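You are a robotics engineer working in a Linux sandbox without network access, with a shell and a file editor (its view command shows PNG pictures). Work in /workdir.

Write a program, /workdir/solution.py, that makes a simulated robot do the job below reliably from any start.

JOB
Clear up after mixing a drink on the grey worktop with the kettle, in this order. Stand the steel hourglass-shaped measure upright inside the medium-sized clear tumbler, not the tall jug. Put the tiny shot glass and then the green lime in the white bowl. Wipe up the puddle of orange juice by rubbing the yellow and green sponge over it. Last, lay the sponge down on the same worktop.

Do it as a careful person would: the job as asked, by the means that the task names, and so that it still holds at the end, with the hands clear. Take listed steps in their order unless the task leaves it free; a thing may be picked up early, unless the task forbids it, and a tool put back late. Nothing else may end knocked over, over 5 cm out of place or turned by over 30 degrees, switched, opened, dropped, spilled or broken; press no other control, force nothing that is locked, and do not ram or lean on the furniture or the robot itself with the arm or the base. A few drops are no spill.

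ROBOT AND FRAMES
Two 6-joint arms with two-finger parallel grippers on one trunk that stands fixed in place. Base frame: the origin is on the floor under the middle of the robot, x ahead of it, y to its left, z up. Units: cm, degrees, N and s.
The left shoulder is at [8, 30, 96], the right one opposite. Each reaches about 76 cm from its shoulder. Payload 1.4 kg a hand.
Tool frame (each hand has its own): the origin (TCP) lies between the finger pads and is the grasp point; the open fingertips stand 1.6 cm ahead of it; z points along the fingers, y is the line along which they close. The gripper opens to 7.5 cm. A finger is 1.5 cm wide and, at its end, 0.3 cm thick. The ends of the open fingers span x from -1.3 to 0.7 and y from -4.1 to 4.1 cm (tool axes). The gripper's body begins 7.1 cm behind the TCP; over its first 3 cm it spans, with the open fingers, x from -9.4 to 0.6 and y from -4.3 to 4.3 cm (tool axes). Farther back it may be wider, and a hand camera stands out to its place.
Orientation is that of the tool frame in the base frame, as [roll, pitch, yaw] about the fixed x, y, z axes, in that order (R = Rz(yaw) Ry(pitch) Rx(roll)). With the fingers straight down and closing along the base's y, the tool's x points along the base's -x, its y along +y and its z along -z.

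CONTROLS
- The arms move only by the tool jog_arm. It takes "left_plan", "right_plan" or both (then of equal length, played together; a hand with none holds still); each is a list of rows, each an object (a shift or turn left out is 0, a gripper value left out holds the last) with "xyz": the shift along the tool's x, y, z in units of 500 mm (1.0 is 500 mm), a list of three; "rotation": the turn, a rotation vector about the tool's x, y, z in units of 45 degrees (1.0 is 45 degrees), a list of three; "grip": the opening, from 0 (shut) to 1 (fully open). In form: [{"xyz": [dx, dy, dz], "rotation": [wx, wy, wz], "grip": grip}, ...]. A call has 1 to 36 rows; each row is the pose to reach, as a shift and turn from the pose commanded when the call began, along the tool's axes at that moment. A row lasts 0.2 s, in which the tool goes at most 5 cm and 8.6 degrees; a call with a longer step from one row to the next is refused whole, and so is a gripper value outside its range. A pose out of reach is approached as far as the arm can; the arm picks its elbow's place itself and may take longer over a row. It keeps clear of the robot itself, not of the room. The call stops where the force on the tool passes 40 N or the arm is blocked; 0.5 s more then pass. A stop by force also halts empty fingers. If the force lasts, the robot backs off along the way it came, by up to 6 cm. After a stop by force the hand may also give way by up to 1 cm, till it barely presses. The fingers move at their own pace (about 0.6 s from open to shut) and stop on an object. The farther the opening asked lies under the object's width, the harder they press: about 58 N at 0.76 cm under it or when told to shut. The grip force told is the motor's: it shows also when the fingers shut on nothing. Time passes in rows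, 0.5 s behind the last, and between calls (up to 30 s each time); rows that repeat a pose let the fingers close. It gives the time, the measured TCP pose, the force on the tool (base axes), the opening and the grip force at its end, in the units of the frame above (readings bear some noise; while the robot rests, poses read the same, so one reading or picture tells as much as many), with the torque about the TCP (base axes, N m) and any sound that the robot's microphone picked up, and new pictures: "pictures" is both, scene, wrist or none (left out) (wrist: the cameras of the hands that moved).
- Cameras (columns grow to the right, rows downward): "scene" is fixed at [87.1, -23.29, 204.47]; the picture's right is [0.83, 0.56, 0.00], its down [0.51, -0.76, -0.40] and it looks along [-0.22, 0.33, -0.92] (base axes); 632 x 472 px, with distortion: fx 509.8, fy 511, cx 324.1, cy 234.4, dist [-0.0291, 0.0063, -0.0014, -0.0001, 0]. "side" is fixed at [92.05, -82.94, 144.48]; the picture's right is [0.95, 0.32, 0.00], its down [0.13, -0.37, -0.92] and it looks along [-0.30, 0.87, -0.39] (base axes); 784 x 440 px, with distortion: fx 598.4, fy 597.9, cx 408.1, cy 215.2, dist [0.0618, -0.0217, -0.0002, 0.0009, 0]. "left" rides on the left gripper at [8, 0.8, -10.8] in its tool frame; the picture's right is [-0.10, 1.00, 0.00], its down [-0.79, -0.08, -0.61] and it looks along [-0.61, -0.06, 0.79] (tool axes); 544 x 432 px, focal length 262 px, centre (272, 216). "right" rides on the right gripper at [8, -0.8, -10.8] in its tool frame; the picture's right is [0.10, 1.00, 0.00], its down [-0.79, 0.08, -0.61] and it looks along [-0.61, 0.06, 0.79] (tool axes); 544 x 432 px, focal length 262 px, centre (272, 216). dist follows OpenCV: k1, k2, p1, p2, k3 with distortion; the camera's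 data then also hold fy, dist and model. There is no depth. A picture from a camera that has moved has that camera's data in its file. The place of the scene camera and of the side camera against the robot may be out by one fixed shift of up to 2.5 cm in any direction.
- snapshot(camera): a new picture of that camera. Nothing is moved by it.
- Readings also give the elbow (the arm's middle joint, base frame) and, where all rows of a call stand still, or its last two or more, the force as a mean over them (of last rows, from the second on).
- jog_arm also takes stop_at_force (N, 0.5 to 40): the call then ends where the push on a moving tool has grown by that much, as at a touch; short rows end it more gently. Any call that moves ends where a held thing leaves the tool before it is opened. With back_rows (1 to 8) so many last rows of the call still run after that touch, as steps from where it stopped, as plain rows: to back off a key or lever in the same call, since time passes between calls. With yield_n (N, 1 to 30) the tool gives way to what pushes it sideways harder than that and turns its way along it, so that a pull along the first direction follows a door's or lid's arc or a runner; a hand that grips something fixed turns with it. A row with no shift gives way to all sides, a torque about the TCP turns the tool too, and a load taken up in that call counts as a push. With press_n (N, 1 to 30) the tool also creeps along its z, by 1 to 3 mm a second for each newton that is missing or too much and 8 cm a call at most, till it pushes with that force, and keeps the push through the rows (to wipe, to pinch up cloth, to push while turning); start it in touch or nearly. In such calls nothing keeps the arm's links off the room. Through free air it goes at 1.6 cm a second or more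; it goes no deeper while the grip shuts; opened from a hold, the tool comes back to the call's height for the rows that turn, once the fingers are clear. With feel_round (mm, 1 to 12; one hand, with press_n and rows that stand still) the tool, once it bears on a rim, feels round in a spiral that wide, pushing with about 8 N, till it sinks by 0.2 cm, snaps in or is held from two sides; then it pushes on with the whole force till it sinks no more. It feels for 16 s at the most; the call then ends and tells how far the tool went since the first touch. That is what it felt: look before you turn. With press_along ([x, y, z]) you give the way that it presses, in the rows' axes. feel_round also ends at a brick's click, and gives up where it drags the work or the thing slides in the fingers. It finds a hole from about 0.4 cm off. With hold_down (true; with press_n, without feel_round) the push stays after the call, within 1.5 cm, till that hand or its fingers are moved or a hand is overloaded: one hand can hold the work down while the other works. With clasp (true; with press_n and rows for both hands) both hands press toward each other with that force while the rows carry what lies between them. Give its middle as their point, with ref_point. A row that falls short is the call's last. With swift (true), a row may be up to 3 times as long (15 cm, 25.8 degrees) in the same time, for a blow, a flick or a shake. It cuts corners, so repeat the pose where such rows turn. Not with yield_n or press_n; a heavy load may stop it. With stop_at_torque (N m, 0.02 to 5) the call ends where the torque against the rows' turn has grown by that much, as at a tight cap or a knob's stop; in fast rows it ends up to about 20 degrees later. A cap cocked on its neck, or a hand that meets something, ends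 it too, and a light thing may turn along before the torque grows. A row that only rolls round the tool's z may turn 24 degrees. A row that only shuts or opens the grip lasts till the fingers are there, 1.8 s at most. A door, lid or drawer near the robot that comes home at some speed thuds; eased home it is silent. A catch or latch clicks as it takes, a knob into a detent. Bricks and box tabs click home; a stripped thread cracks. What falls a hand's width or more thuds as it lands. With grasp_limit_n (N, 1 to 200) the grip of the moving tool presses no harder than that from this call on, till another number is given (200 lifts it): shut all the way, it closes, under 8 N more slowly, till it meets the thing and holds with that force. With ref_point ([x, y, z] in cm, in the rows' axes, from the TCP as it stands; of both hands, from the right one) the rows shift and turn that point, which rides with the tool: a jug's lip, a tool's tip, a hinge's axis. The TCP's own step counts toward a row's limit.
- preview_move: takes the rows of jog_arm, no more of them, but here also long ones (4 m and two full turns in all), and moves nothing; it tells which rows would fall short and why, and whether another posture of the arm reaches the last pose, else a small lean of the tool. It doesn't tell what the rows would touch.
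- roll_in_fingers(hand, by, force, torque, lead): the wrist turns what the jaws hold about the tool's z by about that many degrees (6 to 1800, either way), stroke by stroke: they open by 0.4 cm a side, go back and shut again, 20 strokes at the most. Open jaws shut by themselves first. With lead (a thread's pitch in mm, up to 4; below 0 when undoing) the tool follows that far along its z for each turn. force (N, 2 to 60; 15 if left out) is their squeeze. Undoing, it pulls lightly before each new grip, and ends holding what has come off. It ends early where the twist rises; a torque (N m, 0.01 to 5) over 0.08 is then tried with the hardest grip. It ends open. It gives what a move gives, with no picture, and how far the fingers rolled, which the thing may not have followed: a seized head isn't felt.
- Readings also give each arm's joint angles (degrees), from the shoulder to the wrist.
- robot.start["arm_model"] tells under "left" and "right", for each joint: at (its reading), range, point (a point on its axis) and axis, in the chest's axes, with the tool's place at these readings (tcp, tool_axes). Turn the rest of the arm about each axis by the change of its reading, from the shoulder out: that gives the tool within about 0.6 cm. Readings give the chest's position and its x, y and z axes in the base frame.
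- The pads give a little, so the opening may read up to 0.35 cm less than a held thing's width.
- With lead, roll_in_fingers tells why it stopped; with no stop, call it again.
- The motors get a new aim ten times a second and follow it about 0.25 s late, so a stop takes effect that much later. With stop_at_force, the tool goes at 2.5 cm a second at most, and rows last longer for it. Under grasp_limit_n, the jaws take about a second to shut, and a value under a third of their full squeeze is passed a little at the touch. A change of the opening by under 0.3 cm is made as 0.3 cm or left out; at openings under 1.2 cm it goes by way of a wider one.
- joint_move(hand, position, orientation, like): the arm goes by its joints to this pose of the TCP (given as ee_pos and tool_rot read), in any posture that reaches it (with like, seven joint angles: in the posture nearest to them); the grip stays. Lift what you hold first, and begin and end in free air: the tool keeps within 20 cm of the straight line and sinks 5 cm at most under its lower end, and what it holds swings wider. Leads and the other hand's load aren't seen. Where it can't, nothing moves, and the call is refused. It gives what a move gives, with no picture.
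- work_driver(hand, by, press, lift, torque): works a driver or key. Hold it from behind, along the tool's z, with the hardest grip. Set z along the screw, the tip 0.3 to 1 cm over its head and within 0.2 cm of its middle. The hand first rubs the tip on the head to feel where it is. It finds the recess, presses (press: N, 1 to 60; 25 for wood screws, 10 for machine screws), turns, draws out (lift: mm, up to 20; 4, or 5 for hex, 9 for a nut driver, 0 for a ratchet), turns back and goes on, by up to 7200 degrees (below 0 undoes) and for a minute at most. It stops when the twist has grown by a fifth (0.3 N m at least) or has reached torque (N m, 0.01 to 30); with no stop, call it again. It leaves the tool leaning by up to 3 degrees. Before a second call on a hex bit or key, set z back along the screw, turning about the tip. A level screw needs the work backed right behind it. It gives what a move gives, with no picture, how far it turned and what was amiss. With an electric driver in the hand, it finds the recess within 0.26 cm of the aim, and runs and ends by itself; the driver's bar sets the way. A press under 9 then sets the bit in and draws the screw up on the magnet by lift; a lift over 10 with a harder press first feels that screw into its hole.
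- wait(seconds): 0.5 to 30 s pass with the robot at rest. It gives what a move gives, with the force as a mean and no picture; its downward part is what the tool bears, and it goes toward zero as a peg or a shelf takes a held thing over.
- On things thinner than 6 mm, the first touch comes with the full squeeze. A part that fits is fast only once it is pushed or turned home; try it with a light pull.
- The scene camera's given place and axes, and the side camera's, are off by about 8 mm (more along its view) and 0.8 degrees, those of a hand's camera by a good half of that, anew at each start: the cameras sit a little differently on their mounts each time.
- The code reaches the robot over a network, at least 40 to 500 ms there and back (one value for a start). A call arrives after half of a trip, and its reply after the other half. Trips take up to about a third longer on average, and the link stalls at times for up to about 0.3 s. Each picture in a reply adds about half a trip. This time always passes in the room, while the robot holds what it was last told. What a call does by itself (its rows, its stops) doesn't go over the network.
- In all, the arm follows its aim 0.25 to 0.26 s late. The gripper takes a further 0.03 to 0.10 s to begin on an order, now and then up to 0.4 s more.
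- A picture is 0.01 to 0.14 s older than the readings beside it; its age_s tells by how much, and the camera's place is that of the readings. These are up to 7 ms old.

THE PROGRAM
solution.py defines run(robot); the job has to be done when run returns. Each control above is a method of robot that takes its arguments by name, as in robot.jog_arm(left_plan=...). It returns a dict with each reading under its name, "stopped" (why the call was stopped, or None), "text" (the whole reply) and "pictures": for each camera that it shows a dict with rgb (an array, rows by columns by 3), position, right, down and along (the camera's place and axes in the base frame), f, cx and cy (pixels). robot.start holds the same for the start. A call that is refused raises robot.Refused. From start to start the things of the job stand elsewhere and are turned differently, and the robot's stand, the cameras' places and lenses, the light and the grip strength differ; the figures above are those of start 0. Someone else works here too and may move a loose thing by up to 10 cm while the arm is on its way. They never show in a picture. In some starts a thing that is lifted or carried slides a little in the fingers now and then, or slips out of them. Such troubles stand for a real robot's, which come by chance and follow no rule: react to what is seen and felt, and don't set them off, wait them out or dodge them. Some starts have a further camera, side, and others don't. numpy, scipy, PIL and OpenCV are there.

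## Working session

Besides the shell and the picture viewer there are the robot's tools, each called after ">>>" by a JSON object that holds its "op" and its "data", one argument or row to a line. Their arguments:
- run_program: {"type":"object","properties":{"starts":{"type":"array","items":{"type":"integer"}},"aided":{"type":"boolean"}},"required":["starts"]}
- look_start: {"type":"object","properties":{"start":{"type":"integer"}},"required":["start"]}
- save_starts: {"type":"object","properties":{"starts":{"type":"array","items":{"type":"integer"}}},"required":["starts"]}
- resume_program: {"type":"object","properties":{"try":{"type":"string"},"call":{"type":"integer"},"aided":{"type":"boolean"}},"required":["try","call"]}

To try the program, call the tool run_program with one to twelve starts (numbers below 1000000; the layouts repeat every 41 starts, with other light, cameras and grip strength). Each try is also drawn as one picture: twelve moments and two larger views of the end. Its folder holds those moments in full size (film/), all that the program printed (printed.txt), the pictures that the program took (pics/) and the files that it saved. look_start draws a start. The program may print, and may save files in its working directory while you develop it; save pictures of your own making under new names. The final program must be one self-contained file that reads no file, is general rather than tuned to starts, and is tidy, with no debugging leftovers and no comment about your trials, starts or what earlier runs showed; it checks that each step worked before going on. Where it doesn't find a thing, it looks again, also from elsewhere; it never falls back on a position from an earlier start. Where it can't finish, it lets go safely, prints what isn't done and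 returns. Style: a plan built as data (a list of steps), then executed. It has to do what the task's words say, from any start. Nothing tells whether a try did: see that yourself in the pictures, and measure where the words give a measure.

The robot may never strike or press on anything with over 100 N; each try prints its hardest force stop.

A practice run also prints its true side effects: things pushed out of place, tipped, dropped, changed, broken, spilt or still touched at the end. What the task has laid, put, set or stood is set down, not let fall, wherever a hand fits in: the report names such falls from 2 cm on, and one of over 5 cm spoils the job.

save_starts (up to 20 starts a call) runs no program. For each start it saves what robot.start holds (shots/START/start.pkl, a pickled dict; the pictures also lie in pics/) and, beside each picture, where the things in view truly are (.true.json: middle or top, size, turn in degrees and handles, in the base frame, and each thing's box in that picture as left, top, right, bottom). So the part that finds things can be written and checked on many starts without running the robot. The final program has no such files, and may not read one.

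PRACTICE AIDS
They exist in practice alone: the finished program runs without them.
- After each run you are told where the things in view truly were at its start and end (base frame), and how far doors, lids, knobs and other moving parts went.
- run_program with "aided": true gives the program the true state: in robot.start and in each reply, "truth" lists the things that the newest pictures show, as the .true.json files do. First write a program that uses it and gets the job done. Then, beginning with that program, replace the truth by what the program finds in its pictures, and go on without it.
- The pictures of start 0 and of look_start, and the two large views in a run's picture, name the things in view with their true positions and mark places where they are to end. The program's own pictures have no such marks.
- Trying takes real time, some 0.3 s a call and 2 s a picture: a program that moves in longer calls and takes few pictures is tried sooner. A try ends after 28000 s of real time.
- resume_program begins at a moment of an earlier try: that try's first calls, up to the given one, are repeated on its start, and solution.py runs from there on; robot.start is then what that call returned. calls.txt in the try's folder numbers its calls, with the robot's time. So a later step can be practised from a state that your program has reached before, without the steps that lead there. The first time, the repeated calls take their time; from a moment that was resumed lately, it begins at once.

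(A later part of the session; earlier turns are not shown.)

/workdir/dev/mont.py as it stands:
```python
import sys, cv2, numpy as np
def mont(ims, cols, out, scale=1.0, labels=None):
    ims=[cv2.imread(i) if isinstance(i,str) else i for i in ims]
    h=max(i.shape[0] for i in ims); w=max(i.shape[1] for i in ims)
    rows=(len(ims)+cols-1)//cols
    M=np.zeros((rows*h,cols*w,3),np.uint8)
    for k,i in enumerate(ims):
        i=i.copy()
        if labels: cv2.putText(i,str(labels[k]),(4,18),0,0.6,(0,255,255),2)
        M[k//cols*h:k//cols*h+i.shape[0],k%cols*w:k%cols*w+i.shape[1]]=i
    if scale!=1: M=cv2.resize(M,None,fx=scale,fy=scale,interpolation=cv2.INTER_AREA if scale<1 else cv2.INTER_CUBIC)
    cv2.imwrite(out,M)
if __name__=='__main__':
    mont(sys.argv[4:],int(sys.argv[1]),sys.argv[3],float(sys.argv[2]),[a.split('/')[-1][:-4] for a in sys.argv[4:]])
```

>>> {"op": "run_program", "data": {
  "starts": [46,47,48,50,57,11,13,14,17,22,23,30]
}}

```text
start 46: the program ran to its end; ended at 386 s after 182 calls; force stops 0; side effects: lime was let fall 3 cm into its place; picture: runs/015_start46/film.png
truly, at the start (base frame, cm): spirit measure middle [60.6, 31.1, 95.4], turned 121.0 degrees; tumbler top [77.9, 17.8, 92.5], turned -117.0 degrees; shot glass middle [65.8, 7.7, 94.0], turned 73.0 degrees; cereal bowl middle [69.0, -5.0, 94.4], turned 0.0 degrees; lime middle [64.0, 19.0, 93.4]; sponge middle [48.8, -17.9, 92.6]; left wet bar worktop top [75.8, 18.1, 91.0], turned -90.0 degrees; mug middle [58.0, 43.0, 95.7], turned -160.0 degrees
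truly, at the end (base frame, cm): spirit measure middle [78.2, 18.1, 96.9], turned 94.0 degrees; tumbler top [77.9, 17.8, 92.5], turned -117.0 degrees; shot glass middle [68.2, -3.4, 94.9], turned 74.0 degrees; cereal bowl middle [68.9, -5.2, 94.4], turned 3.0 degrees; lime middle [69.2, -7.8, 94.4]; sponge middle [54.3, -11.2, 92.6]; left wet bar worktop top [75.8, 18.1, 91.0], turned -90.0 degrees; mug middle [58.0, 43.0, 95.7], turned -160.0 degrees
truly, parts that move: kettle switch turns from 0 (shut) to 14 (open) degrees: 0 at the start, 0 to 0 on the way, 0 at the end; kettle lid turns from 0 (shut) to 82 (open) degrees: -0 at the start, -0 to -0 on the way, -0 at the end; top wet bar drawer slides from 0 (shut) to 475 (open) mm: 0 at the start, 0 to 0 on the way, 0 at the end; second wet bar drawer slides from 0 (shut) to 475 (open) mm: 0 at the start, 0 to 0 on the way, 0 at the end
stand the measure in the tumbler: the measure cannot be brought to the tumbler
put the shot glass in the bowl: the shot glass has been moved
put the shot glass in the bowl: the shot glass has been moved

start 47: the program ran to its end; ended at 254 s after 121 calls; force stops 0; side effects: none; picture: runs/015_start47/film.png
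truly, at the start (base frame, cm): spirit measure middle [38.7, 13.7, 95.4], turned 23.0 degrees; tumbler top [55.7, 16.8, 92.5], turned -21.0 degrees; shot glass middle [56.3, 0.1, 94.0], turned -172.0 degrees; cereal bowl middle [58.7, -16.2, 94.4], turned 179.0 degrees; lime middle [46.3, 6.2, 93.4]; sponge middle [42.5, -18.9, 92.6]; left wet bar worktop top [65.8, 8.1, 91.0], turned -90.0 degrees; mug middle [48.0, 33.0, 95.7], turned -160.0 degrees; whisky tumbler middle [55.7, 16.8, 95.4], turned -21.0 degrees; kettle switch middle [61.3, 25.3, 94.8], turned to 0.0 degrees (shut 0.0, open 14.0); top wet bar drawer middle [59.5, 13.8, 78.7], slid to 0.0 (shut 0.0, open 47.5); second wet bar drawer middle [59.5, 13.8, 64.1], slid to 0.0 (shut 0.0, open 47.5); kettle base middle [71.0, 30.8, 92.1], turned -90.0 degrees; kettle middle [71.0, 27.7, 102.4], turned -90.0 degrees
truly, at the end (base frame, cm): spirit measure middle [55.6, 17.0, 96.9], turned 32.0 degrees; tumbler top [55.7, 16.8, 92.5], turned -21.0 degrees; shot glass middle [60.5, -16.1, 94.8], turned 176.0 degrees; cereal bowl middle [58.7, -16.2, 94.4], turned 179.0 degrees; lime middle [56.1, -16.8, 94.5]; sponge middle [43.9, -21.1, 92.6]; left wet bar worktop top [65.8, 8.1, 91.0], turned -90.0 degrees; mug middle [48.0, 33.0, 95.7], turned -160.0 degrees; whisky tumbler middle [55.7, 16.8, 95.4], turned -21.0 degrees; kettle switch middle [61.3, 25.3, 94.8], turned to 0.0 degrees (shut 0.0, open 14.0); kettle lid middle [71.1, 30.5, 112.5], turned to -0.0 degrees (shut 0.0, open 82.0)
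truly, parts that move: kettle switch turns from 0 (shut) to 14 (open) degrees: 0 at the start, 0 to 0 on the way, 0 at the end; top wet bar drawer slides from 0 (shut) to 475 (open) mm: 0 at the start, 0 to 0 on the way, 0 at the end; second wet bar drawer slides from 0 (shut) to 475 (open) mm: 0 at the start, 0 to 0 on the way, 0 at the end; kettle lid turns from 0 (shut) to 82 (open) degrees: -0 at the start, -0 to -0 on the way, -0 at the end

start 48: the program ran to its end; ended at 285 s after 128 calls; force stops 0; side effects: none; picture: runs/015_start48/film.png
truly, at the start (base frame, cm): spirit measure middle [45.7, 31.3, 95.4], turned -25.0 degrees; tumbler top [51.7, 19.4, 92.5], turned 107.0 degrees; shot glass middle [60.7, 17.6, 94.0], turned -111.0 degrees; cereal bowl middle [60.5, -4.7, 94.4], turned -90.0 degrees; lime middle [36.8, 18.5, 93.4]; sponge middle [44.3, -12.0, 92.6]; left wet bar worktop top [65.8, 18.1, 91.0], turned -90.0 degrees; mug middle [48.0, 43.0, 95.7], turned -160.0 degrees; whisky tumbler middle [51.7, 19.4, 95.4], turned 107.0 degrees; kettle switch middle [61.3, 35.3, 94.8], turned to 0.0 degrees (shut 0.0, open 14.0); top wet bar drawer middle [59.5, 23.8, 78.7], slid to 0.0 (shut 0.0, open 47.5); second wet bar drawer middle [59.5, 23.8, 64.1], slid to 0.0 (shut 0.0, open 47.5); kettle base middle [71.0, 40.8, 92.1], turned -90.0 degrees; kettle middle [71.0, 37.7, 102.4], turned -90.0 degrees
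truly, at the end (base frame, cm): spirit measure middle [51.9, 19.2, 96.9], turned -38.0 degrees; tumbler top [51.7, 19.4, 92.5], turned 107.0 degrees; shot glass middle [59.1, -3.3, 94.9], turned -120.0 degrees; cereal bowl middle [60.5, -4.7, 94.4], turned -90.0 degrees; lime middle [62.8, -6.1, 94.5]; sponge middle [44.0, -11.4, 92.6]; left wet bar worktop top [65.8, 18.1, 91.0], turned -90.0 degrees; mug middle [48.0, 43.0, 95.7], turned -160.0 degrees; whisky tumbler middle [51.7, 19.4, 95.4], turned 107.0 degrees; kettle switch middle [61.3, 35.3, 94.8], turned to 0.0 degrees (shut 0.0, open 14.0); kettle lid middle [71.1, 40.5, 112.5], turned to -0.0 degrees (shut 0.0, open 82.0)
truly, parts that move: kettle switch turns from 0 (shut) to 14 (open) degrees: 0 at the start, 0 to 0 on the way, 0 at the end; top wet bar drawer slides from 0 (shut) to 475 (open) mm: 0 at the start, 0 to 0 on the way, 0 at the end; second wet bar drawer slides from 0 (shut) to 475 (open) mm: 0 at the start, 0 to 0 on the way, 0 at the end; kettle lid turns from 0 (shut) to 82 (open) degrees: -0 at the start, -0 to -0 on the way, -0 at the end
put the shot glass in the bowl: the shot glass has been moved

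start 50: the program ran to its end; ended at 148 s after 69 calls; force stops 0; side effects: sponge was laid on the spill, not wiped over it; picture: runs/015_start50/film.png
truly, at the start (base frame, cm): spirit measure middle [59.0, 24.6, 95.4], turned 114.0 degrees; tumbler top [77.7, 16.8, 92.5], turned -25.0 degrees; shot glass middle [65.0, 6.3, 94.0], turned -12.0 degrees; cereal bowl middle [69.0, -5.0, 94.4], turned 0.0 degrees; lime middle [49.5, 16.9, 93.4]; sponge middle [51.1, -14.8, 92.6]; mug middle [58.0, 43.0, 95.7], turned -160.0 degrees; top wet bar drawer middle [69.5, 23.8, 78.7], slid to 0.0 (shut 0.0, open 47.5); kettle switch middle [71.3, 35.3, 94.8], turned to 0.0 degrees (shut 0.0, open 14.0); second wet bar drawer middle [69.5, 23.8, 64.1], slid to 0.0 (shut 0.0, open 47.5); whisky tumbler middle [77.7, 16.8, 95.4], turned -25.0 degrees; kettle base middle [81.0, 40.8, 92.1], turned -90.0 degrees; kettle middle [81.0, 37.7, 102.4], turned -90.0 degrees
truly, at the end (base frame, cm): spirit measure middle [65.1, 19.9, 95.4], turned 106.0 degrees; tumbler top [77.7, 16.8, 92.5], turned -25.0 degrees; shot glass middle [65.0, 6.3, 94.0], turned -12.0 degrees; cereal bowl middle [69.0, -5.0, 94.4], turned 0.0 degrees; lime middle [49.5, 16.9, 93.4]; sponge middle [51.1, -14.8, 92.6]; left wet bar worktop top [75.8, 18.1, 91.0], turned -90.0 degrees; mug middle [58.0, 43.0, 95.7], turned -160.0 degrees
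truly, parts that move: top wet bar drawer slides from 0 (shut) to 475 (open) mm: 0 at the start, 0 to 0 on the way, 0 at the end; kettle switch turns from 0 (shut) to 14 (open) degrees: 0 at the start, 0 to 0 on the way, 0 at the end; second wet bar drawer slides from 0 (shut) to 475 (open) mm: 0 at the start, 0 to 0 on the way, 0 at the end; kettle lid turns from 0 (shut) to 82 (open) degrees: -0 at the start, -0 to -0 on the way, -0 at the end
stand the measure in the tumbler: the tumbler is not where it was
stand the measure in the tumbler: the tumbler is not where it was
stand the measure in the tumbler: the tumbler is not where it was
stand the measure in the tumbler: the tumbler is not where it was
stand the measure in the tumbler: the tumbler is not where it was
stand the measure in the tumbler: the tumbler is not where it was
Not done: stand the measure in the tumbler; put the shot glass in the bowl; put the lime in the bowl; wipe up the puddle; lay the sponge on the worktop

start 57: the program ran to its end; ended at 335 s after 151 calls; force stops 0; side effects: lime was let fall 3 cm into its place; picture: runs/015_start57/film.png
truly, at the start (base frame, cm): spirit measure middle [53.7, 32.7, 95.4], turned -33.0 degrees; tumbler top [78.7, 20.1, 92.5], turned -88.0 degrees; shot glass middle [60.1, 20.1, 94.0], turned 110.0 degrees; cereal bowl middle [68.0, -6.3, 94.4], turned 106.0 degrees; lime middle [47.8, 11.9, 93.4]; sponge middle [48.9, -15.6, 92.6]; left wet bar worktop top [75.8, 18.1, 91.0], turned -90.0 degrees; mug middle [58.0, 43.0, 95.7], turned -160.0 degrees
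truly, at the end (base frame, cm): spirit measure middle [79.2, 20.5, 96.9], turned -51.0 degrees; tumbler top [78.7, 20.1, 92.5], turned -88.0 degrees; shot glass middle [67.2, -4.9, 94.8], turned 128.0 degrees; cereal bowl middle [67.8, -6.6, 94.4], turned 113.0 degrees; lime middle [68.5, -8.9, 94.3]; sponge middle [53.9, -10.8, 92.6]; left wet bar worktop top [75.8, 18.1, 91.0], turned -90.0 degrees; mug middle [58.0, 43.0, 95.7], turned -160.0 degrees
truly, parts that move: kettle switch turns from 0 (shut) to 14 (open) degrees: 0 at the start, 0 to 0 on the way, 0 at the end; top wet bar drawer slides from 0 (shut) to 475 (open) mm: 0 at the start, 0 to 0 on the way, 0 at the end; kettle lid turns from 0 (shut) to 82 (open) degrees: -0 at the start, -0 to -0 on the way, -0 at the end; second wet bar drawer slides from 0 (shut) to 475 (open) mm: 0 at the start, 0 to 0 on the way, 0 at the end
wipe up the puddle: the sponge is not where it was

start 11: the program ran to its end; ended at 276 s after 127 calls; force stops 0; side effects: lime was let fall 3 cm into its place; picture: runs/015_start11/film.png
truly, at the start (base frame, cm): spirit measure middle [47.3, 26.7, 95.4], turned -105.0 degrees; tumbler top [65.3, 18.4, 92.5], turned -104.0 degrees; shot glass middle [51.1, 14.4, 94.0], turned 81.0 degrees; cereal bowl middle [59.0, -5.0, 94.4], turned 0.0 degrees; lime middle [37.4, 24.7, 93.4]; sponge middle [42.9, -9.8, 92.6]; left wet bar worktop top [65.8, 18.1, 91.0], turned -90.0 degrees; mug middle [48.0, 43.0, 95.7], turned -160.0 degrees; kettle switch middle [61.3, 35.3, 94.8], turned to 0.0 degrees (shut 0.0, open 14.0); top wet bar drawer middle [59.5, 23.8, 78.7], slid to 0.0 (shut 0.0, open 47.5); second wet bar drawer middle [59.5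, 23.8, 64.1], slid to 0.0 (shut 0.0, open 47.5); whisky tumbler middle [65.3, 18.4, 95.4], turned -104.0 degrees; kettle base middle [71.0, 40.8, 92.1], turned -90.0 degrees; kettle middle [71.0, 37.7, 102.4], turned -90.0 degrees
truly, at the end (base frame, cm): spirit measure middle [65.8, 18.3, 96.9], turned -106.0 degrees; tumbler top [65.3, 18.4, 92.5], turned -104.0 degrees; shot glass middle [60.8, -4.9, 95.0], turned 76.0 degrees; cereal bowl middle [58.7, -5.0, 94.4], turned 3.0 degrees; lime middle [56.6, -6.1, 94.3]; sponge middle [44.3, -11.0, 92.6]; left wet bar worktop top [65.8, 18.1, 91.0], turned -90.0 degrees; mug middle [48.0, 43.0, 95.7], turned -160.0 degrees; kettle switch middle [61.3, 35.3, 94.8], turned to 0.0 degrees (shut 0.0, open 14.0); whisky tumbler middle [65.3, 18.4, 95.4], turned -104.0 degrees
truly, parts that move: kettle switch turns from 0 (shut) to 14 (open) degrees: 0 at the start, 0 to 0 on the way, 0 at the end; top wet bar drawer slides from 0 (shut) to 475 (open) mm: 0 at the start, 0 to 0 on the way, 0 at the end; second wet bar drawer slides from 0 (shut) to 475 (open) mm: 0 at the start, 0 to 0 on the way, 0 at the end; kettle lid turns from 0 (shut) to 82 (open) degrees: -0 at the start, -0 to -0 on the way, -0 at the end
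put the shot glass in the bowl: the shot glass is not where it was

start 13: the program ran to its end; ended at 282 s after 123 calls; force stops 0; side effects: none; picture: runs/015_start13/film.png
truly, at the start (base frame, cm): spirit measure middle [44.8, 13.2, 95.4], turned 153.0 degrees; tumbler top [68.0, 2.0, 92.5], turned -157.0 degrees; shot glass middle [55.0, 4.3, 94.0], turned -5.0 degrees; cereal bowl middle [58.9, -21.1, 94.4], turned -101.0 degrees; lime middle [45.2, 1.1, 93.4]; sponge middle [43.6, -28.6, 92.6]; left wet bar worktop top [65.8, 3.1, 91.0], turned -90.0 degrees; mug middle [48.0, 28.0, 95.7], turned -160.0 degrees; kettle switch middle [61.3, 20.3, 94.8], turned to 0.0 degrees (shut 0.0, open 14.0); top wet bar drawer middle [59.5, 8.8, 78.7], slid to 0.0 (shut 0.0, open 47.5); kettle base middle [71.0, 25.8, 92.1], turned -90.0 degrees; second wet bar drawer middle [59.5, 8.8, 64.1], slid to 0.0 (shut 0.0, open 47.5); kettle middle [71.0, 22.7, 102.4], turned -90.0 degrees; whisky tumbler middle [68.0, 2.0, 95.4], turned -157.0 degrees
truly, at the end (base frame, cm): spirit measure middle [68.1, 2.6, 96.9], turned 143.0 degrees; tumbler top [68.1, 2.2, 92.5], turned -158.0 degrees; shot glass middle [60.4, -21.2, 94.8], turned -21.0 degrees; cereal bowl middle [58.6, -21.1, 94.4], turned -99.0 degrees; lime middle [55.9, -20.8, 94.5]; sponge middle [44.2, -25.4, 92.6]; left wet bar worktop top [65.8, 3.1, 91.0], turned -90.0 degrees; mug middle [48.0, 28.0, 95.7], turned -160.0 degrees; kettle switch middle [61.3, 20.3, 94.8], turned to 0.0 degrees (shut 0.0, open 14.0); kettle lid middle [71.1, 25.5, 112.5], turned to -0.0 degrees (shut 0.0, open 82.0)
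truly, parts that move: kettle switch turns from 0 (shut) to 14 (open) degrees: 0 at the start, 0 to 0 on the way, 0 at the end; top wet bar drawer slides from 0 (shut) to 475 (open) mm: 0 at the start, 0 to 0 on the way, 0 at the end; second wet bar drawer slides from 0 (shut) to 475 (open) mm: 0 at the start, 0 to 0 on the way, 0 at the end; kettle lid turns from 0 (shut) to 82 (open) degrees: -0 at the start, -0 to -0 on the way, -0 at the end

start 14: the program ran to its end; ended at 192 s after 77 calls; force stops 0; side effects: sponge was laid on the spill, not wiped over it; picture: runs/015_start14/film.png
truly, at the start (base frame, cm): spirit measure middle [42.9, 28.4, 95.4], turned -26.0 degrees; tumbler top [57.3, 26.1, 92.5], turned -178.0 degrees; shot glass middle [55.8, 14.6, 94.0], turned -2.0 degrees; cereal bowl middle [57.6, -4.0, 94.4], turned 0.0 degrees; lime middle [38.9, 15.5, 93.4]; sponge middle [43.1, -8.3, 92.6]; left wet bar worktop top [65.8, 18.1, 91.0], turned -90.0 degrees; mug middle [48.0, 43.0, 95.7], turned -160.0 degrees; whisky tumbler middle [57.3, 26.1, 95.4], turned -178.0 degrees; kettle switch middle [61.3, 35.3, 94.8], turned to 0.0 degrees (shut 0.0, open 14.0); top wet bar drawer middle [59.5, 23.8, 78.7], slid to 0.0 (shut 0.0, open 47.5); second wet bar drawer middle [59.5, 23.8, 64.1], slid to 0.0 (shut 0.0, open 47.5); kettle base middle [71.0, 40.8, 92.1], turned -90.0 degrees; kettle middle [71.0, 37.7, 102.4], turned -90.0 degrees
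truly, at the end (base frame, cm): spirit measure middle [58.3, 25.7, 96.9], turned -37.0 degrees; tumbler top [57.3, 26.1, 92.5], turned -178.0 degrees; shot glass middle [50.1, 14.4, 94.0], turned -2.0 degrees; cereal bowl middle [57.6, -4.0, 94.4], turned 0.0 degrees; lime middle [38.9, 15.5, 93.4]; sponge middle [43.1, -8.3, 92.6]; left wet bar worktop top [65.8, 18.1, 91.0], turned -90.0 degrees; mug middle [48.0, 43.0, 95.7], turned -160.0 degrees; whisky tumbler middle [57.3, 26.1, 95.4], turned -178.0 degrees; kettle switch middle [61.3, 35.3, 94.8], turned to 0.0 degrees (shut 0.0, open 14.0)
truly, parts that move: kettle switch turns from 0 (shut) to 14 (open) degrees: 0 at the start, 0 to 0 on the way, 0 at the end; top wet bar drawer slides from 0 (shut) to 475 (open) mm: 0 at the start, 0 to 0 on the way, 0 at the end; second wet bar drawer slides from 0 (shut) to 475 (open) mm: 0 at the start, 0 to 0 on the way, 0 at the end; kettle lid turns from 0 (shut) to 82 (open) degrees: -0 at the start, -0 to -0 on the way, -0 at the end
put the shot glass in the bowl: the shot glass is not where it was
put the shot glass in the bowl: the shot glass has been moved
put the shot glass in the bowl: the shot glass has been moved
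put the shot glass in the bowl: the shot glass has been moved
put the shot glass in the bowl: the shot glass has been moved
put the shot glass in the bowl: the shot glass has been moved
Not done: put the shot glass in the bowl; put the lime in the bowl; wipe up the puddle; lay the sponge on the worktop

start 17: the program ran to its end; ended at 244 s after 111 calls; force stops 0; side effects: sponge was dropped, not set down; sponge was laid on the spill, not wiped over it; sponge was let fall 17 cm into its place; picture: runs/015_start17/film.png
truly, at the start (base frame, cm): spirit measure middle [53.5, -0.3, 95.4], turned 2.0 degrees; tumbler top [62.8, 4.6, 92.5], turned 137.0 degrees; shot glass middle [54.5, -7.2, 94.0], turned -5.0 degrees; cereal bowl middle [59.0, -20.0, 94.4], turned 0.0 degrees; lime middle [45.1, -0.5, 93.4]; sponge middle [42.3, -31.1, 92.6]; left wet bar worktop top [65.8, 3.1, 91.0], turned -90.0 degrees; mug middle [48.0, 28.0, 95.7], turned -160.0 degrees; kettle switch middle [61.3, 20.3, 94.8], turned to 0.0 degrees (shut 0.0, open 14.0); top wet bar drawer middle [59.5, 8.8, 78.7], slid to 0.0 (shut 0.0, open 47.5); whisky tumbler middle [62.8, 4.6, 95.4], turned 137.0 degrees; second wet bar drawer middle [59.5, 8.8, 64.1], slid to 0.0 (shut 0.0, open 47.5); kettle base middle [71.0, 25.8, 92.1], turned -90.0 degrees; kettle middle [71.0, 22.7, 102.4], turned -90.0 degrees
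truly, at the end (base frame, cm): spirit measure middle [62.8, 4.9, 96.9], turned 10.0 degrees; tumbler top [62.8, 4.6, 92.5], turned 137.0 degrees; shot glass middle [54.5, -7.2, 94.0], turned -5.0 degrees; cereal bowl middle [59.0, -20.0, 94.4], turned 0.0 degrees; lime middle [45.1, -0.5, 93.4]; sponge middle [39.9, -30.3, 92.6]; left wet bar worktop top [65.8, 3.1, 91.0], turned -90.0 degrees; mug middle [48.0, 28.0, 95.7], turned -160.0 degrees; kettle switch middle [61.3, 20.3, 94.8], turned to 0.0 degrees (shut 0.0, open 14.0); kettle lid middle [71.1, 25.5, 112.5], turned to -0.0 degrees (shut 0.0, open 82.0)
truly, parts that move: kettle switch turns from 0 (shut) to 14 (open) degrees: 0 at the start, 0 to 0 on the way, 0 at the end; top wet bar drawer slides from 0 (shut) to 475 (open) mm: 0 at the start, 0 to 0 on the way, 0 at the end; second wet bar drawer slides from 0 (shut) to 475 (open) mm: 0 at the start, 0 to 0 on the way, 0 at the end; kettle lid turns from 0 (shut) to 82 (open) degrees: -0 at the start, -0 to -0 on the way, -0 at the end
stand the measure in the tumbler: the tumbler is not where it was
stand the measure in the tumbler: the tumbler is not where it was
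stand the measure in the tumbler: the tumbler is not where it was
stand the measure in the tumbler: the tumbler is not where it was
put the shot glass in the bowl: the shot glass has been moved
put the shot glass in the bowl: the shot glass has been moved
put the shot glass in the bowl: the shot glass has been moved
put the shot glass in the bowl: the shot glass has been moved
put the shot glass in the bowl: the shot glass has been moved
put the shot glass in the bowl: the shot glass has been moved
Not done: put the shot glass in the bowl; put the lime in the bowl; wipe up the puddle; lay the sponge on the worktop

start 22: the program ran to its end; ended at 263 s after 118 calls; force stops 0; side effects: lime was let fall 3 cm into its place; picture: runs/015_start22/film.png
truly, at the start (base frame, cm): spirit measure middle [39.0, 27.0, 95.4], turned -117.0 degrees; tumbler top [56.4, 25.1, 92.5], turned -69.0 degrees; shot glass middle [67.3, 16.8, 94.0], turned -141.0 degrees; cereal bowl middle [60.4, -4.7, 94.4], turned 105.0 degrees; lime middle [53.0, 12.5, 93.4]; sponge middle [43.5, -15.7, 92.6]; left wet bar worktop top [65.8, 18.1, 91.0], turned -90.0 degrees; mug middle [48.0, 43.0, 95.7], turned -160.0 degrees; whisky tumbler middle [56.4, 25.1, 95.4], turned -69.0 degrees; kettle switch middle [61.3, 35.3, 94.8], turned to 0.0 degrees (shut 0.0, open 14.0); top wet bar drawer middle [59.5, 23.8, 78.7], slid to 0.0 (shut 0.0, open 47.5); second wet bar drawer middle [59.5, 23.8, 64.1], slid to 0.0 (shut 0.0, open 47.5); kettle base middle [71.0, 40.8, 92.1], turned -90.0 degrees; kettle middle [71.0, 37.7, 102.4], turned -90.0 degrees
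truly, at the end (base frame, cm): spirit measure middle [56.8, 25.0, 96.9], turned -117.0 degrees; tumbler top [56.4, 25.1, 92.5], turned -69.0 degrees; shot glass middle [60.8, -3.2, 94.8], turned -157.0 degrees; cereal bowl middle [60.2, -5.0, 94.4], turned 109.0 degrees; lime middle [59.5, -7.5, 94.4]; sponge middle [44.1, -10.5, 92.6]; left wet bar worktop top [65.8, 18.1, 91.0], turned -90.0 degrees; mug middle [48.0, 43.0, 95.7], turned -160.0 degrees; whisky tumbler middle [56.4, 25.1, 95.4], turned -69.0 degrees; kettle switch middle [61.3, 35.3, 94.8], turned to 0.0 degrees (shut 0.0, open 14.0)
truly, parts that move: kettle switch turns from 0 (shut) to 14 (open) degrees: 0 at the start, 0 to 0 on the way, 0 at the end; top wet bar drawer slides from 0 (shut) to 475 (open) mm: 0 at the start, 0 to 0 on the way, 0 at the end; second wet bar drawer slides from 0 (shut) to 475 (open) mm: 0 at the start, 0 to 0 on the way, 0 at the end; kettle lid turns from 0 (shut) to 82 (open) degrees: -0 at the start, -0 to -0 on the way, -0 at the end

start 23: the program ran to its end; ended at 154 s after 72 calls; force stops 0; side effects: sponge was laid on the spill, not wiped over it; picture: runs/015_start23/film.png
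truly, at the start (base frame, cm): spirit measure middle [56.2, 16.1, 95.4], turned -92.0 degrees; tumbler top [64.2, 7.0, 92.5], turned -92.0 degrees; shot glass middle [54.2, 2.2, 94.0], turned -151.0 degrees; cereal bowl middle [59.0, -15.0, 94.4], turned 0.0 degrees; lime middle [45.2, 7.5, 93.4]; sponge middle [43.4, -22.2, 92.6]; left wet bar worktop top [65.8, 8.1, 91.0], turned -90.0 degrees; mug middle [48.0, 33.0, 95.7], turned -160.0 degrees; kettle switch middle [61.3, 25.3, 94.8], turned to 0.0 degrees (shut 0.0, open 14.0); top wet bar drawer middle [59.5, 13.8, 78.7], slid to 0.0 (shut 0.0, open 47.5); whisky tumbler middle [64.2, 7.0, 95.4], turned -92.0 degrees; second wet bar drawer middle [59.5, 13.8, 64.1], slid to 0.0 (shut 0.0, open 47.5); kettle base middle [71.0, 30.8, 92.1], turned -90.0 degrees; kettle middle [71.0, 27.7, 102.4], turned -90.0 degrees
truly, at the end (base frame, cm): spirit measure middle [55.0, 14.6, 95.4], turned -92.0 degrees; tumbler top [64.2, 7.0, 92.5], turned -92.0 degrees; shot glass middle [54.2, 2.2, 94.0], turned -151.0 degrees; cereal bowl middle [59.0, -15.0, 94.4], turned 0.0 degrees; lime middle [45.2, 7.5, 93.4]; sponge middle [43.4, -22.2, 92.6]; left wet bar worktop top [65.8, 8.1, 91.0], turned -90.0 degrees; mug middle [48.0, 33.0, 95.7], turned -160.0 degrees; kettle switch middle [61.3, 25.3, 94.8], turned to 0.0 degrees (shut 0.0, open 14.0); kettle lid middle [71.1, 30.5, 112.5], turned to -0.0 degrees (shut 0.0, open 82.0)
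truly, parts that move: kettle switch turns from 0 (shut) to 14 (open) degrees: 0 at the start, 0 to 0 on the way, 0 at the end; top wet bar drawer slides from 0 (shut) to 475 (open) mm: 0 at the start, 0 to 0 on the way, 0 at the end; second wet bar drawer slides from 0 (shut) to 475 (open) mm: 0 at the start, 0 to 0 on the way, 0 at the end; kettle lid turns from 0 (shut) to 82 (open) degrees: -0 at the start, -0 to -0 on the way, -0 at the end
stand the measure in the tumbler: the tumbler is not where it was
stand the measure in the tumbler: the tumbler is not where it was
stand the measure in the tumbler: the tumbler is not where it was
stand the measure in the tumbler: the tumbler is not where it was
stand the measure in the tumbler: the tumbler is not where it was
stand the measure in the tumbler: the tumbler is not where it was
Not done: stand the measure in the tumbler; put the shot glass in the bowl; put the lime in the bowl; wipe up the puddle; lay the sponge on the worktop

start 30: the program ran to its end; ended at 367 s after 161 calls; force stops 0; side effects: snack bowl tipped; snack bowl was pushed out of place; picture: runs/015_start30/film.png
truly, at the start (base frame, cm): spirit measure middle [49.3, 14.8, 95.4], turned 5.0 degrees; tumbler top [69.3, 5.1, 92.5], turned -15.0 degrees; shot glass middle [56.0, 2.6, 94.0], turned 169.0 degrees; cereal bowl middle [65.1, -15.7, 94.4], turned 122.0 degrees; lime middle [43.5, 3.5, 93.4]; sponge middle [43.9, -16.8, 92.6]; left wet bar worktop top [70.8, 8.1, 91.0], turned -90.0 degrees; mug middle [53.0, 33.0, 95.7], turned -160.0 degrees; kettle switch middle [66.3, 25.3, 94.8], turned to 0.0 degrees (shut 0.0, open 14.0); top wet bar drawer middle [64.5, 13.8, 78.7], slid to 0.0 (shut 0.0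, open 47.5)
truly, at the end (base frame, cm): spirit measure middle [68.9, 5.0, 96.9], turned 6.0 degrees; tumbler top [69.3, 5.1, 92.5], turned -15.0 degrees; shot glass middle [61.9, -15.3, 94.0], turned 108.0 degrees; cereal bowl middle [64.7, -15.6, 95.8], turned 142.0 degrees; lime middle [63.8, -19.0, 95.8]; sponge middle [49.5, -20.8, 92.6]; left wet bar worktop top [70.8, 8.1, 91.0], turned -90.0 degrees; mug middle [53.0, 33.0, 95.7], turned -160.0 degrees; kettle switch middle [66.3, 25.3, 94.8], turned to 0.0 degrees (shut 0.0, open 14.0)
truly, parts that move: kettle switch turns from 0 (shut) to 14 (open) degrees: 0 at the start, 0 to 0 on the way, 0 at the end; top wet bar drawer slides from 0 (shut) to 475 (open) mm: 0 at the start, 0 to 0 on the way, 0 at the end; kettle lid turns from 0 (shut) to 82 (open) degrees: -0 at the start, -0 to -0 on the way, -0 at the end; second wet bar drawer slides from 0 (shut) to 475 (open) mm: 0 at the start, 0 to 0 on the way, 0 at the end
put the shot glass in the bowl: the shot glass has been moved
put the shot glass in the bowl: the shot glass has been moved
put the shot glass in the bowl: the shot glass is not where it was
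put the lime in the bowl: the lime is not where it was
```

```bash
cd /workdir; for s in 50 23; do grep -v "^ *[0-9]* t" runs/015_start$s/log.txt | cut -c1-150 | sed -n 9,26p; done; python3 dev/mont.py 3 1 v/m.png runs/015_start50/ov/01[2-4]_*.jpg runs/015_start23/ov/01[2-4]_*.jpg
```

```text
== survey
  #7 scene pud73 wor81 lim76 spo74 bow84 mea83 tum89 sho75 
== take measure 
  #8 scene pud73 lim76 spo74 bow85 wor81 tum89 sho75 mea81 
  #9 left bow87 wor35 mea37 tum74 sho50  J[1.1 1.8 -1.0 -0.2 0.1 -0.1]
  #10 left bow60 wor32 tum81 sho59 mea52  J[1.1 1.8 -0.9 -0.2 0.1 -0.1]
 23 grip 35 {'grip': 0.0} gaps 4.26 7.49 32.0 0.0 
  #11 left mea62 bow86 wor37 tum68 sho50  J[1.1 1.8 -0.8 -0.2 0.0 -0.0] held [8.1 0.0 2.5][-54.7 -0.2 -17.1]
== set_down  
  #12 scene pud73 lim76 spo74 bow84 wor81 sho76 
  #13 left mea69  J[1.1 1.8 -0.8 -0.2 0.0 -0.0] held [8.2 0.0 2.4][-54.7 -0.2 -17.0]
!! TROUBLE the tumbler is not where it was
== recover 
== make_way  
== survey
  #14 scene pud73 wor81 lim76 spo74 bow84 tum89 sho76 
== set_down  
  #15 scene pud73 lim76 spo74 bow84 wor81 sho76 
== survey
  #7 scene pud72 wor81 lim74 spo74 bow80 mea73 tum86 sho78 
== take measure 
  #8 scene pud73 lim74 spo74 bow80 wor81 tum86 sho78 mea89 
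  #9 left bow90 wor35 mea64 tum72 sho49  J[0.2 1.0 -0.2 -0.4 -0.1 -0.2]
  #10 left bow90 tum62 sho52 mea59  J[0.2 0.9 -0.2 -0.4 -0.1 -0.1]
 23 grip 35 {'grip': 0.0} gaps 4.07 7.49 30.6 0.1 
  #11 left mea63 bow89 wor39 tum71 sho56  J[0.1 0.9 -0.2 -0.5 -0.1 -0.1] held [6.2 -0.0 4.8][-44.3 0.1 -36.3]
== set_down  
  #12 scene pud72 lim75 spo74 bow80 wor80 sho83 tum75 
  #13 left mea59 bow89 wor78  J[0.2 0.9 -0.3 -0.5 -0.1 -0.1] held [6.2 -0.0 4.8][-45.0 0.1 -35.5]
  #14 left mea62 bow88 wor78  J[0.2 0.9 -0.3 -0.6 -0.1 -0.1] held [6.2 0.0 4.9][-44.8 0.1 -35.7]
  #15 scene pud73 lim74 spo74 bow80 wor80 sho83 
!! TROUBLE the tumbler is not where it was
== recover 
== make_way  
== survey
  #16 scene pud72 wor81 lim75 spo74 bow80 tum86 sho78 
```

View /workdir/v/m.png

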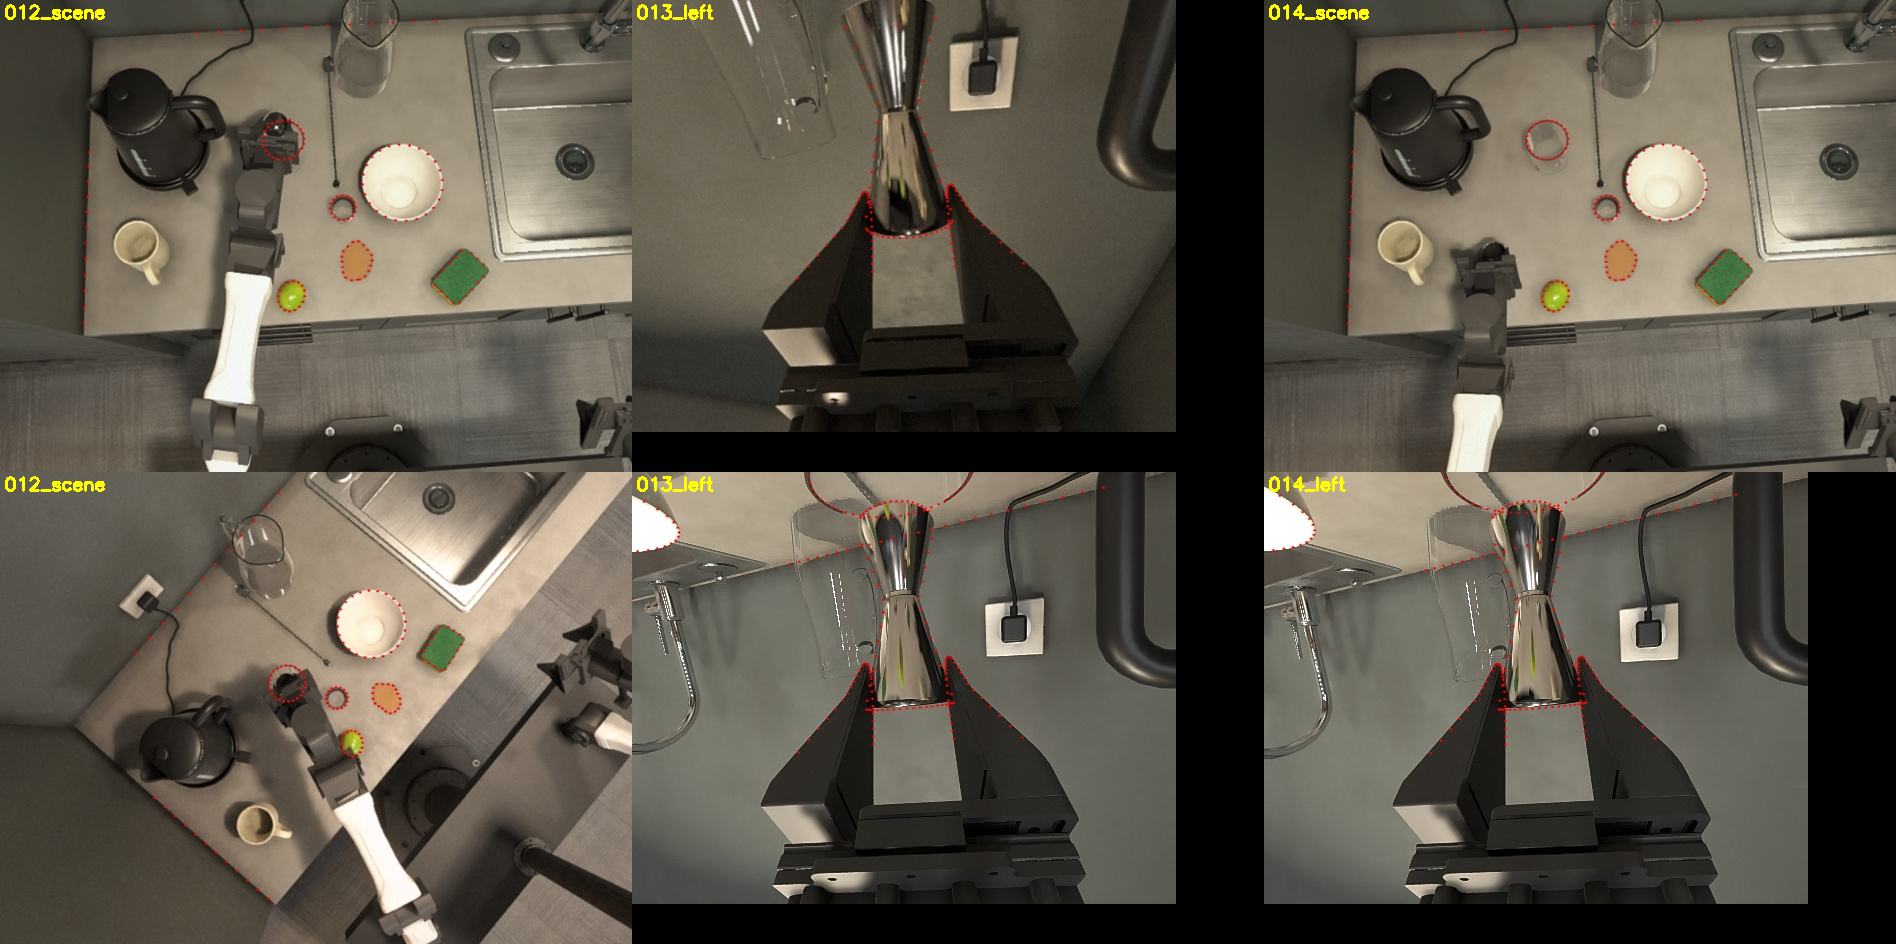

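```bash
cd /workdir && cat runs/015_start14/log.txt | cut -c1-170 | sed -n 36,72p
```

```text
  #14 left mea53 wor78 sho51 tum86  J[-1.3 0.5 0.1 -0.1 -0.1 -0.1] held [5.5 0.0 4.9][-43.3 -0.1 -37.5]
 31 t71 l to [57.1 25.7 109.0] L49 err [0.3 -0.2 -5.0] mm [0.2 0.6 -0.4] F [7.8 -1.2 3.8] gap 4.12 
 32 t74 l to [57.1 25.7 102.9] L49 err [1.1 0.3 -0.8] mm [0.1 0.2 -0.1] F [5.7 -1.2 1.4] gap 4.12 
 33 t75 l to [57.1 25.7 101.4] L49 err [1.2 0.2 2.0] mm [0.1 0.1 -0.1] F [5.6 -1.3 2.1] gap 4.12 
 34 t76 l to [57.1 25.7 99.9] L50 err [4.4 0.2 3.7] mm [-0.0 -1.3 -0.1] F [5.3 -1.9 2.1] gap 4.12 
 35 grip  {'grip': 0.6666666666666666} gaps 5.01 7.5 0.1 0.1 
 36 t81 l to [55.2 26.0 106.1] L51 err [2.7 -0.7 2.2] mm [-0.1 -0.9 0.2] F [-0.2 -0.5 -2.6] gap 5.01 
== survey
 37 t84 l to [27.3 29.7 111.8] L50 err [0.2 2.0 3.6] mm [0.1 -1.0 0.4] F [0.7 0.7 2.4] gap 5.01 
  #15 scene pud74 wor86 lim76 spo75 bow81 mea89 tum91 sho82  mea>[58.1 25.6 92.5]
== take shot glass 
 39 t90 l to [53.3 15.5 101.3] L52 err [-3.6 -1.9 -1.8] mm [-0.1 0.3 -0.3] F [-7.5 3.0 -4.1] gap 6.8 
  #16 scene pud74 lim76 spo75 bow81 wor86 mea87 tum81 sho47  sho>[57.7 14.6 91.0]
  #17 left pud66 bow86 wor62 mea52 tum61 sho-4  J[-1.3 0.5 0.1 -0.4 0.1 -0.1]
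!! TROUBLE the shot glass is not where it was
== recover 
 42 t96 l to [50.8 16.7 107.0] L52 err [0.5 0.0 -1.3] mm [0.0 0.1 0.1] F [-0.5 -0.5 -2.7] gap 6.8 
 43 t97 l to [50.9 16.7 107.4] L52 err [0.8 0.2 0.3] mm [-0.0 -0.1 -0.0] F [-4.8 -0.2 -2.7] gap 6.8 
== survey
 44 t101 l to [27.1 30.1 111.8] L49 err [-0.5 -1.2 0.2] mm [0.0 -0.2 0.1] F [1.0 -1.6 1.7] gap 6.8 
  #18 scene pud74 wor86 lim76 spo75 bow81 mea89 tum91 sho-1 
  #19 scene FIND ['shot glass'] -> sho[49.7 14.2 91.0]  sho>[49.7 14.2 91.0]
== take shot glass 
 46 t109 r to [48.0 12.5 101.3] L53 err [2.6 1.4 -1.5] mm [0.2 -0.2 -0.1] F [-4.9 -5.4 -2.2] gap 6.8 
  #20 scene lim76 spo74 bow81 wor86 mea89 tum91 sho66  sho>[52.1 15.9 91.0]
  #21 right wor55 mea38 tum16 sho4  J[0.4 -1.2 -2.0 -0.5 -0.1 -0.2]
!! TROUBLE the shot glass has been moved
== recover 
 49 t114 r to [46.7 10.8 106.7] L52 err [-0.1 -0.7 -4.1] mm [-0.6 0.6 0.0] F [-5.1 -6.0 -5.9] gap 6.8 
 50 t116 r to [46.7 10.7 107.0] L52 err [-1.4 -2.0 1.4] mm [0.1 -0.1 0.0] F [-3.9 -5.1 -3.3] gap 6.8 
== survey
 51 t121 r to [27.4 -30.1 111.0] L48 err [-0.3 -0.9 0.6] mm [-0.1 -0.4 0.1] F [1.7 1.8 2.1] gap 6.8 
  #22 scene pud74 wor86 lim76 spo75 bow81 mea89 tum91 sho83  sho>[49.8 14.3 91.0]
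== take shot glass 
 53 t128 r to [48.1 12.6 101.3] L53 err [-3.0 -0.9 2.5] mm [0.1 -0.3 -0.1] F [-4.7 -4.3 -2.0] gap 6.8 
  #23 scene pud74 lim76 spo75 bow81 wor86 mea89 tum91 sho64  sho>[51.4 16.5 91.0]
  #24 right wor57 mea27 tum21 sho10  J[0.5 -1.2 -2.2 -0.5 -0.1 -0.2]
```

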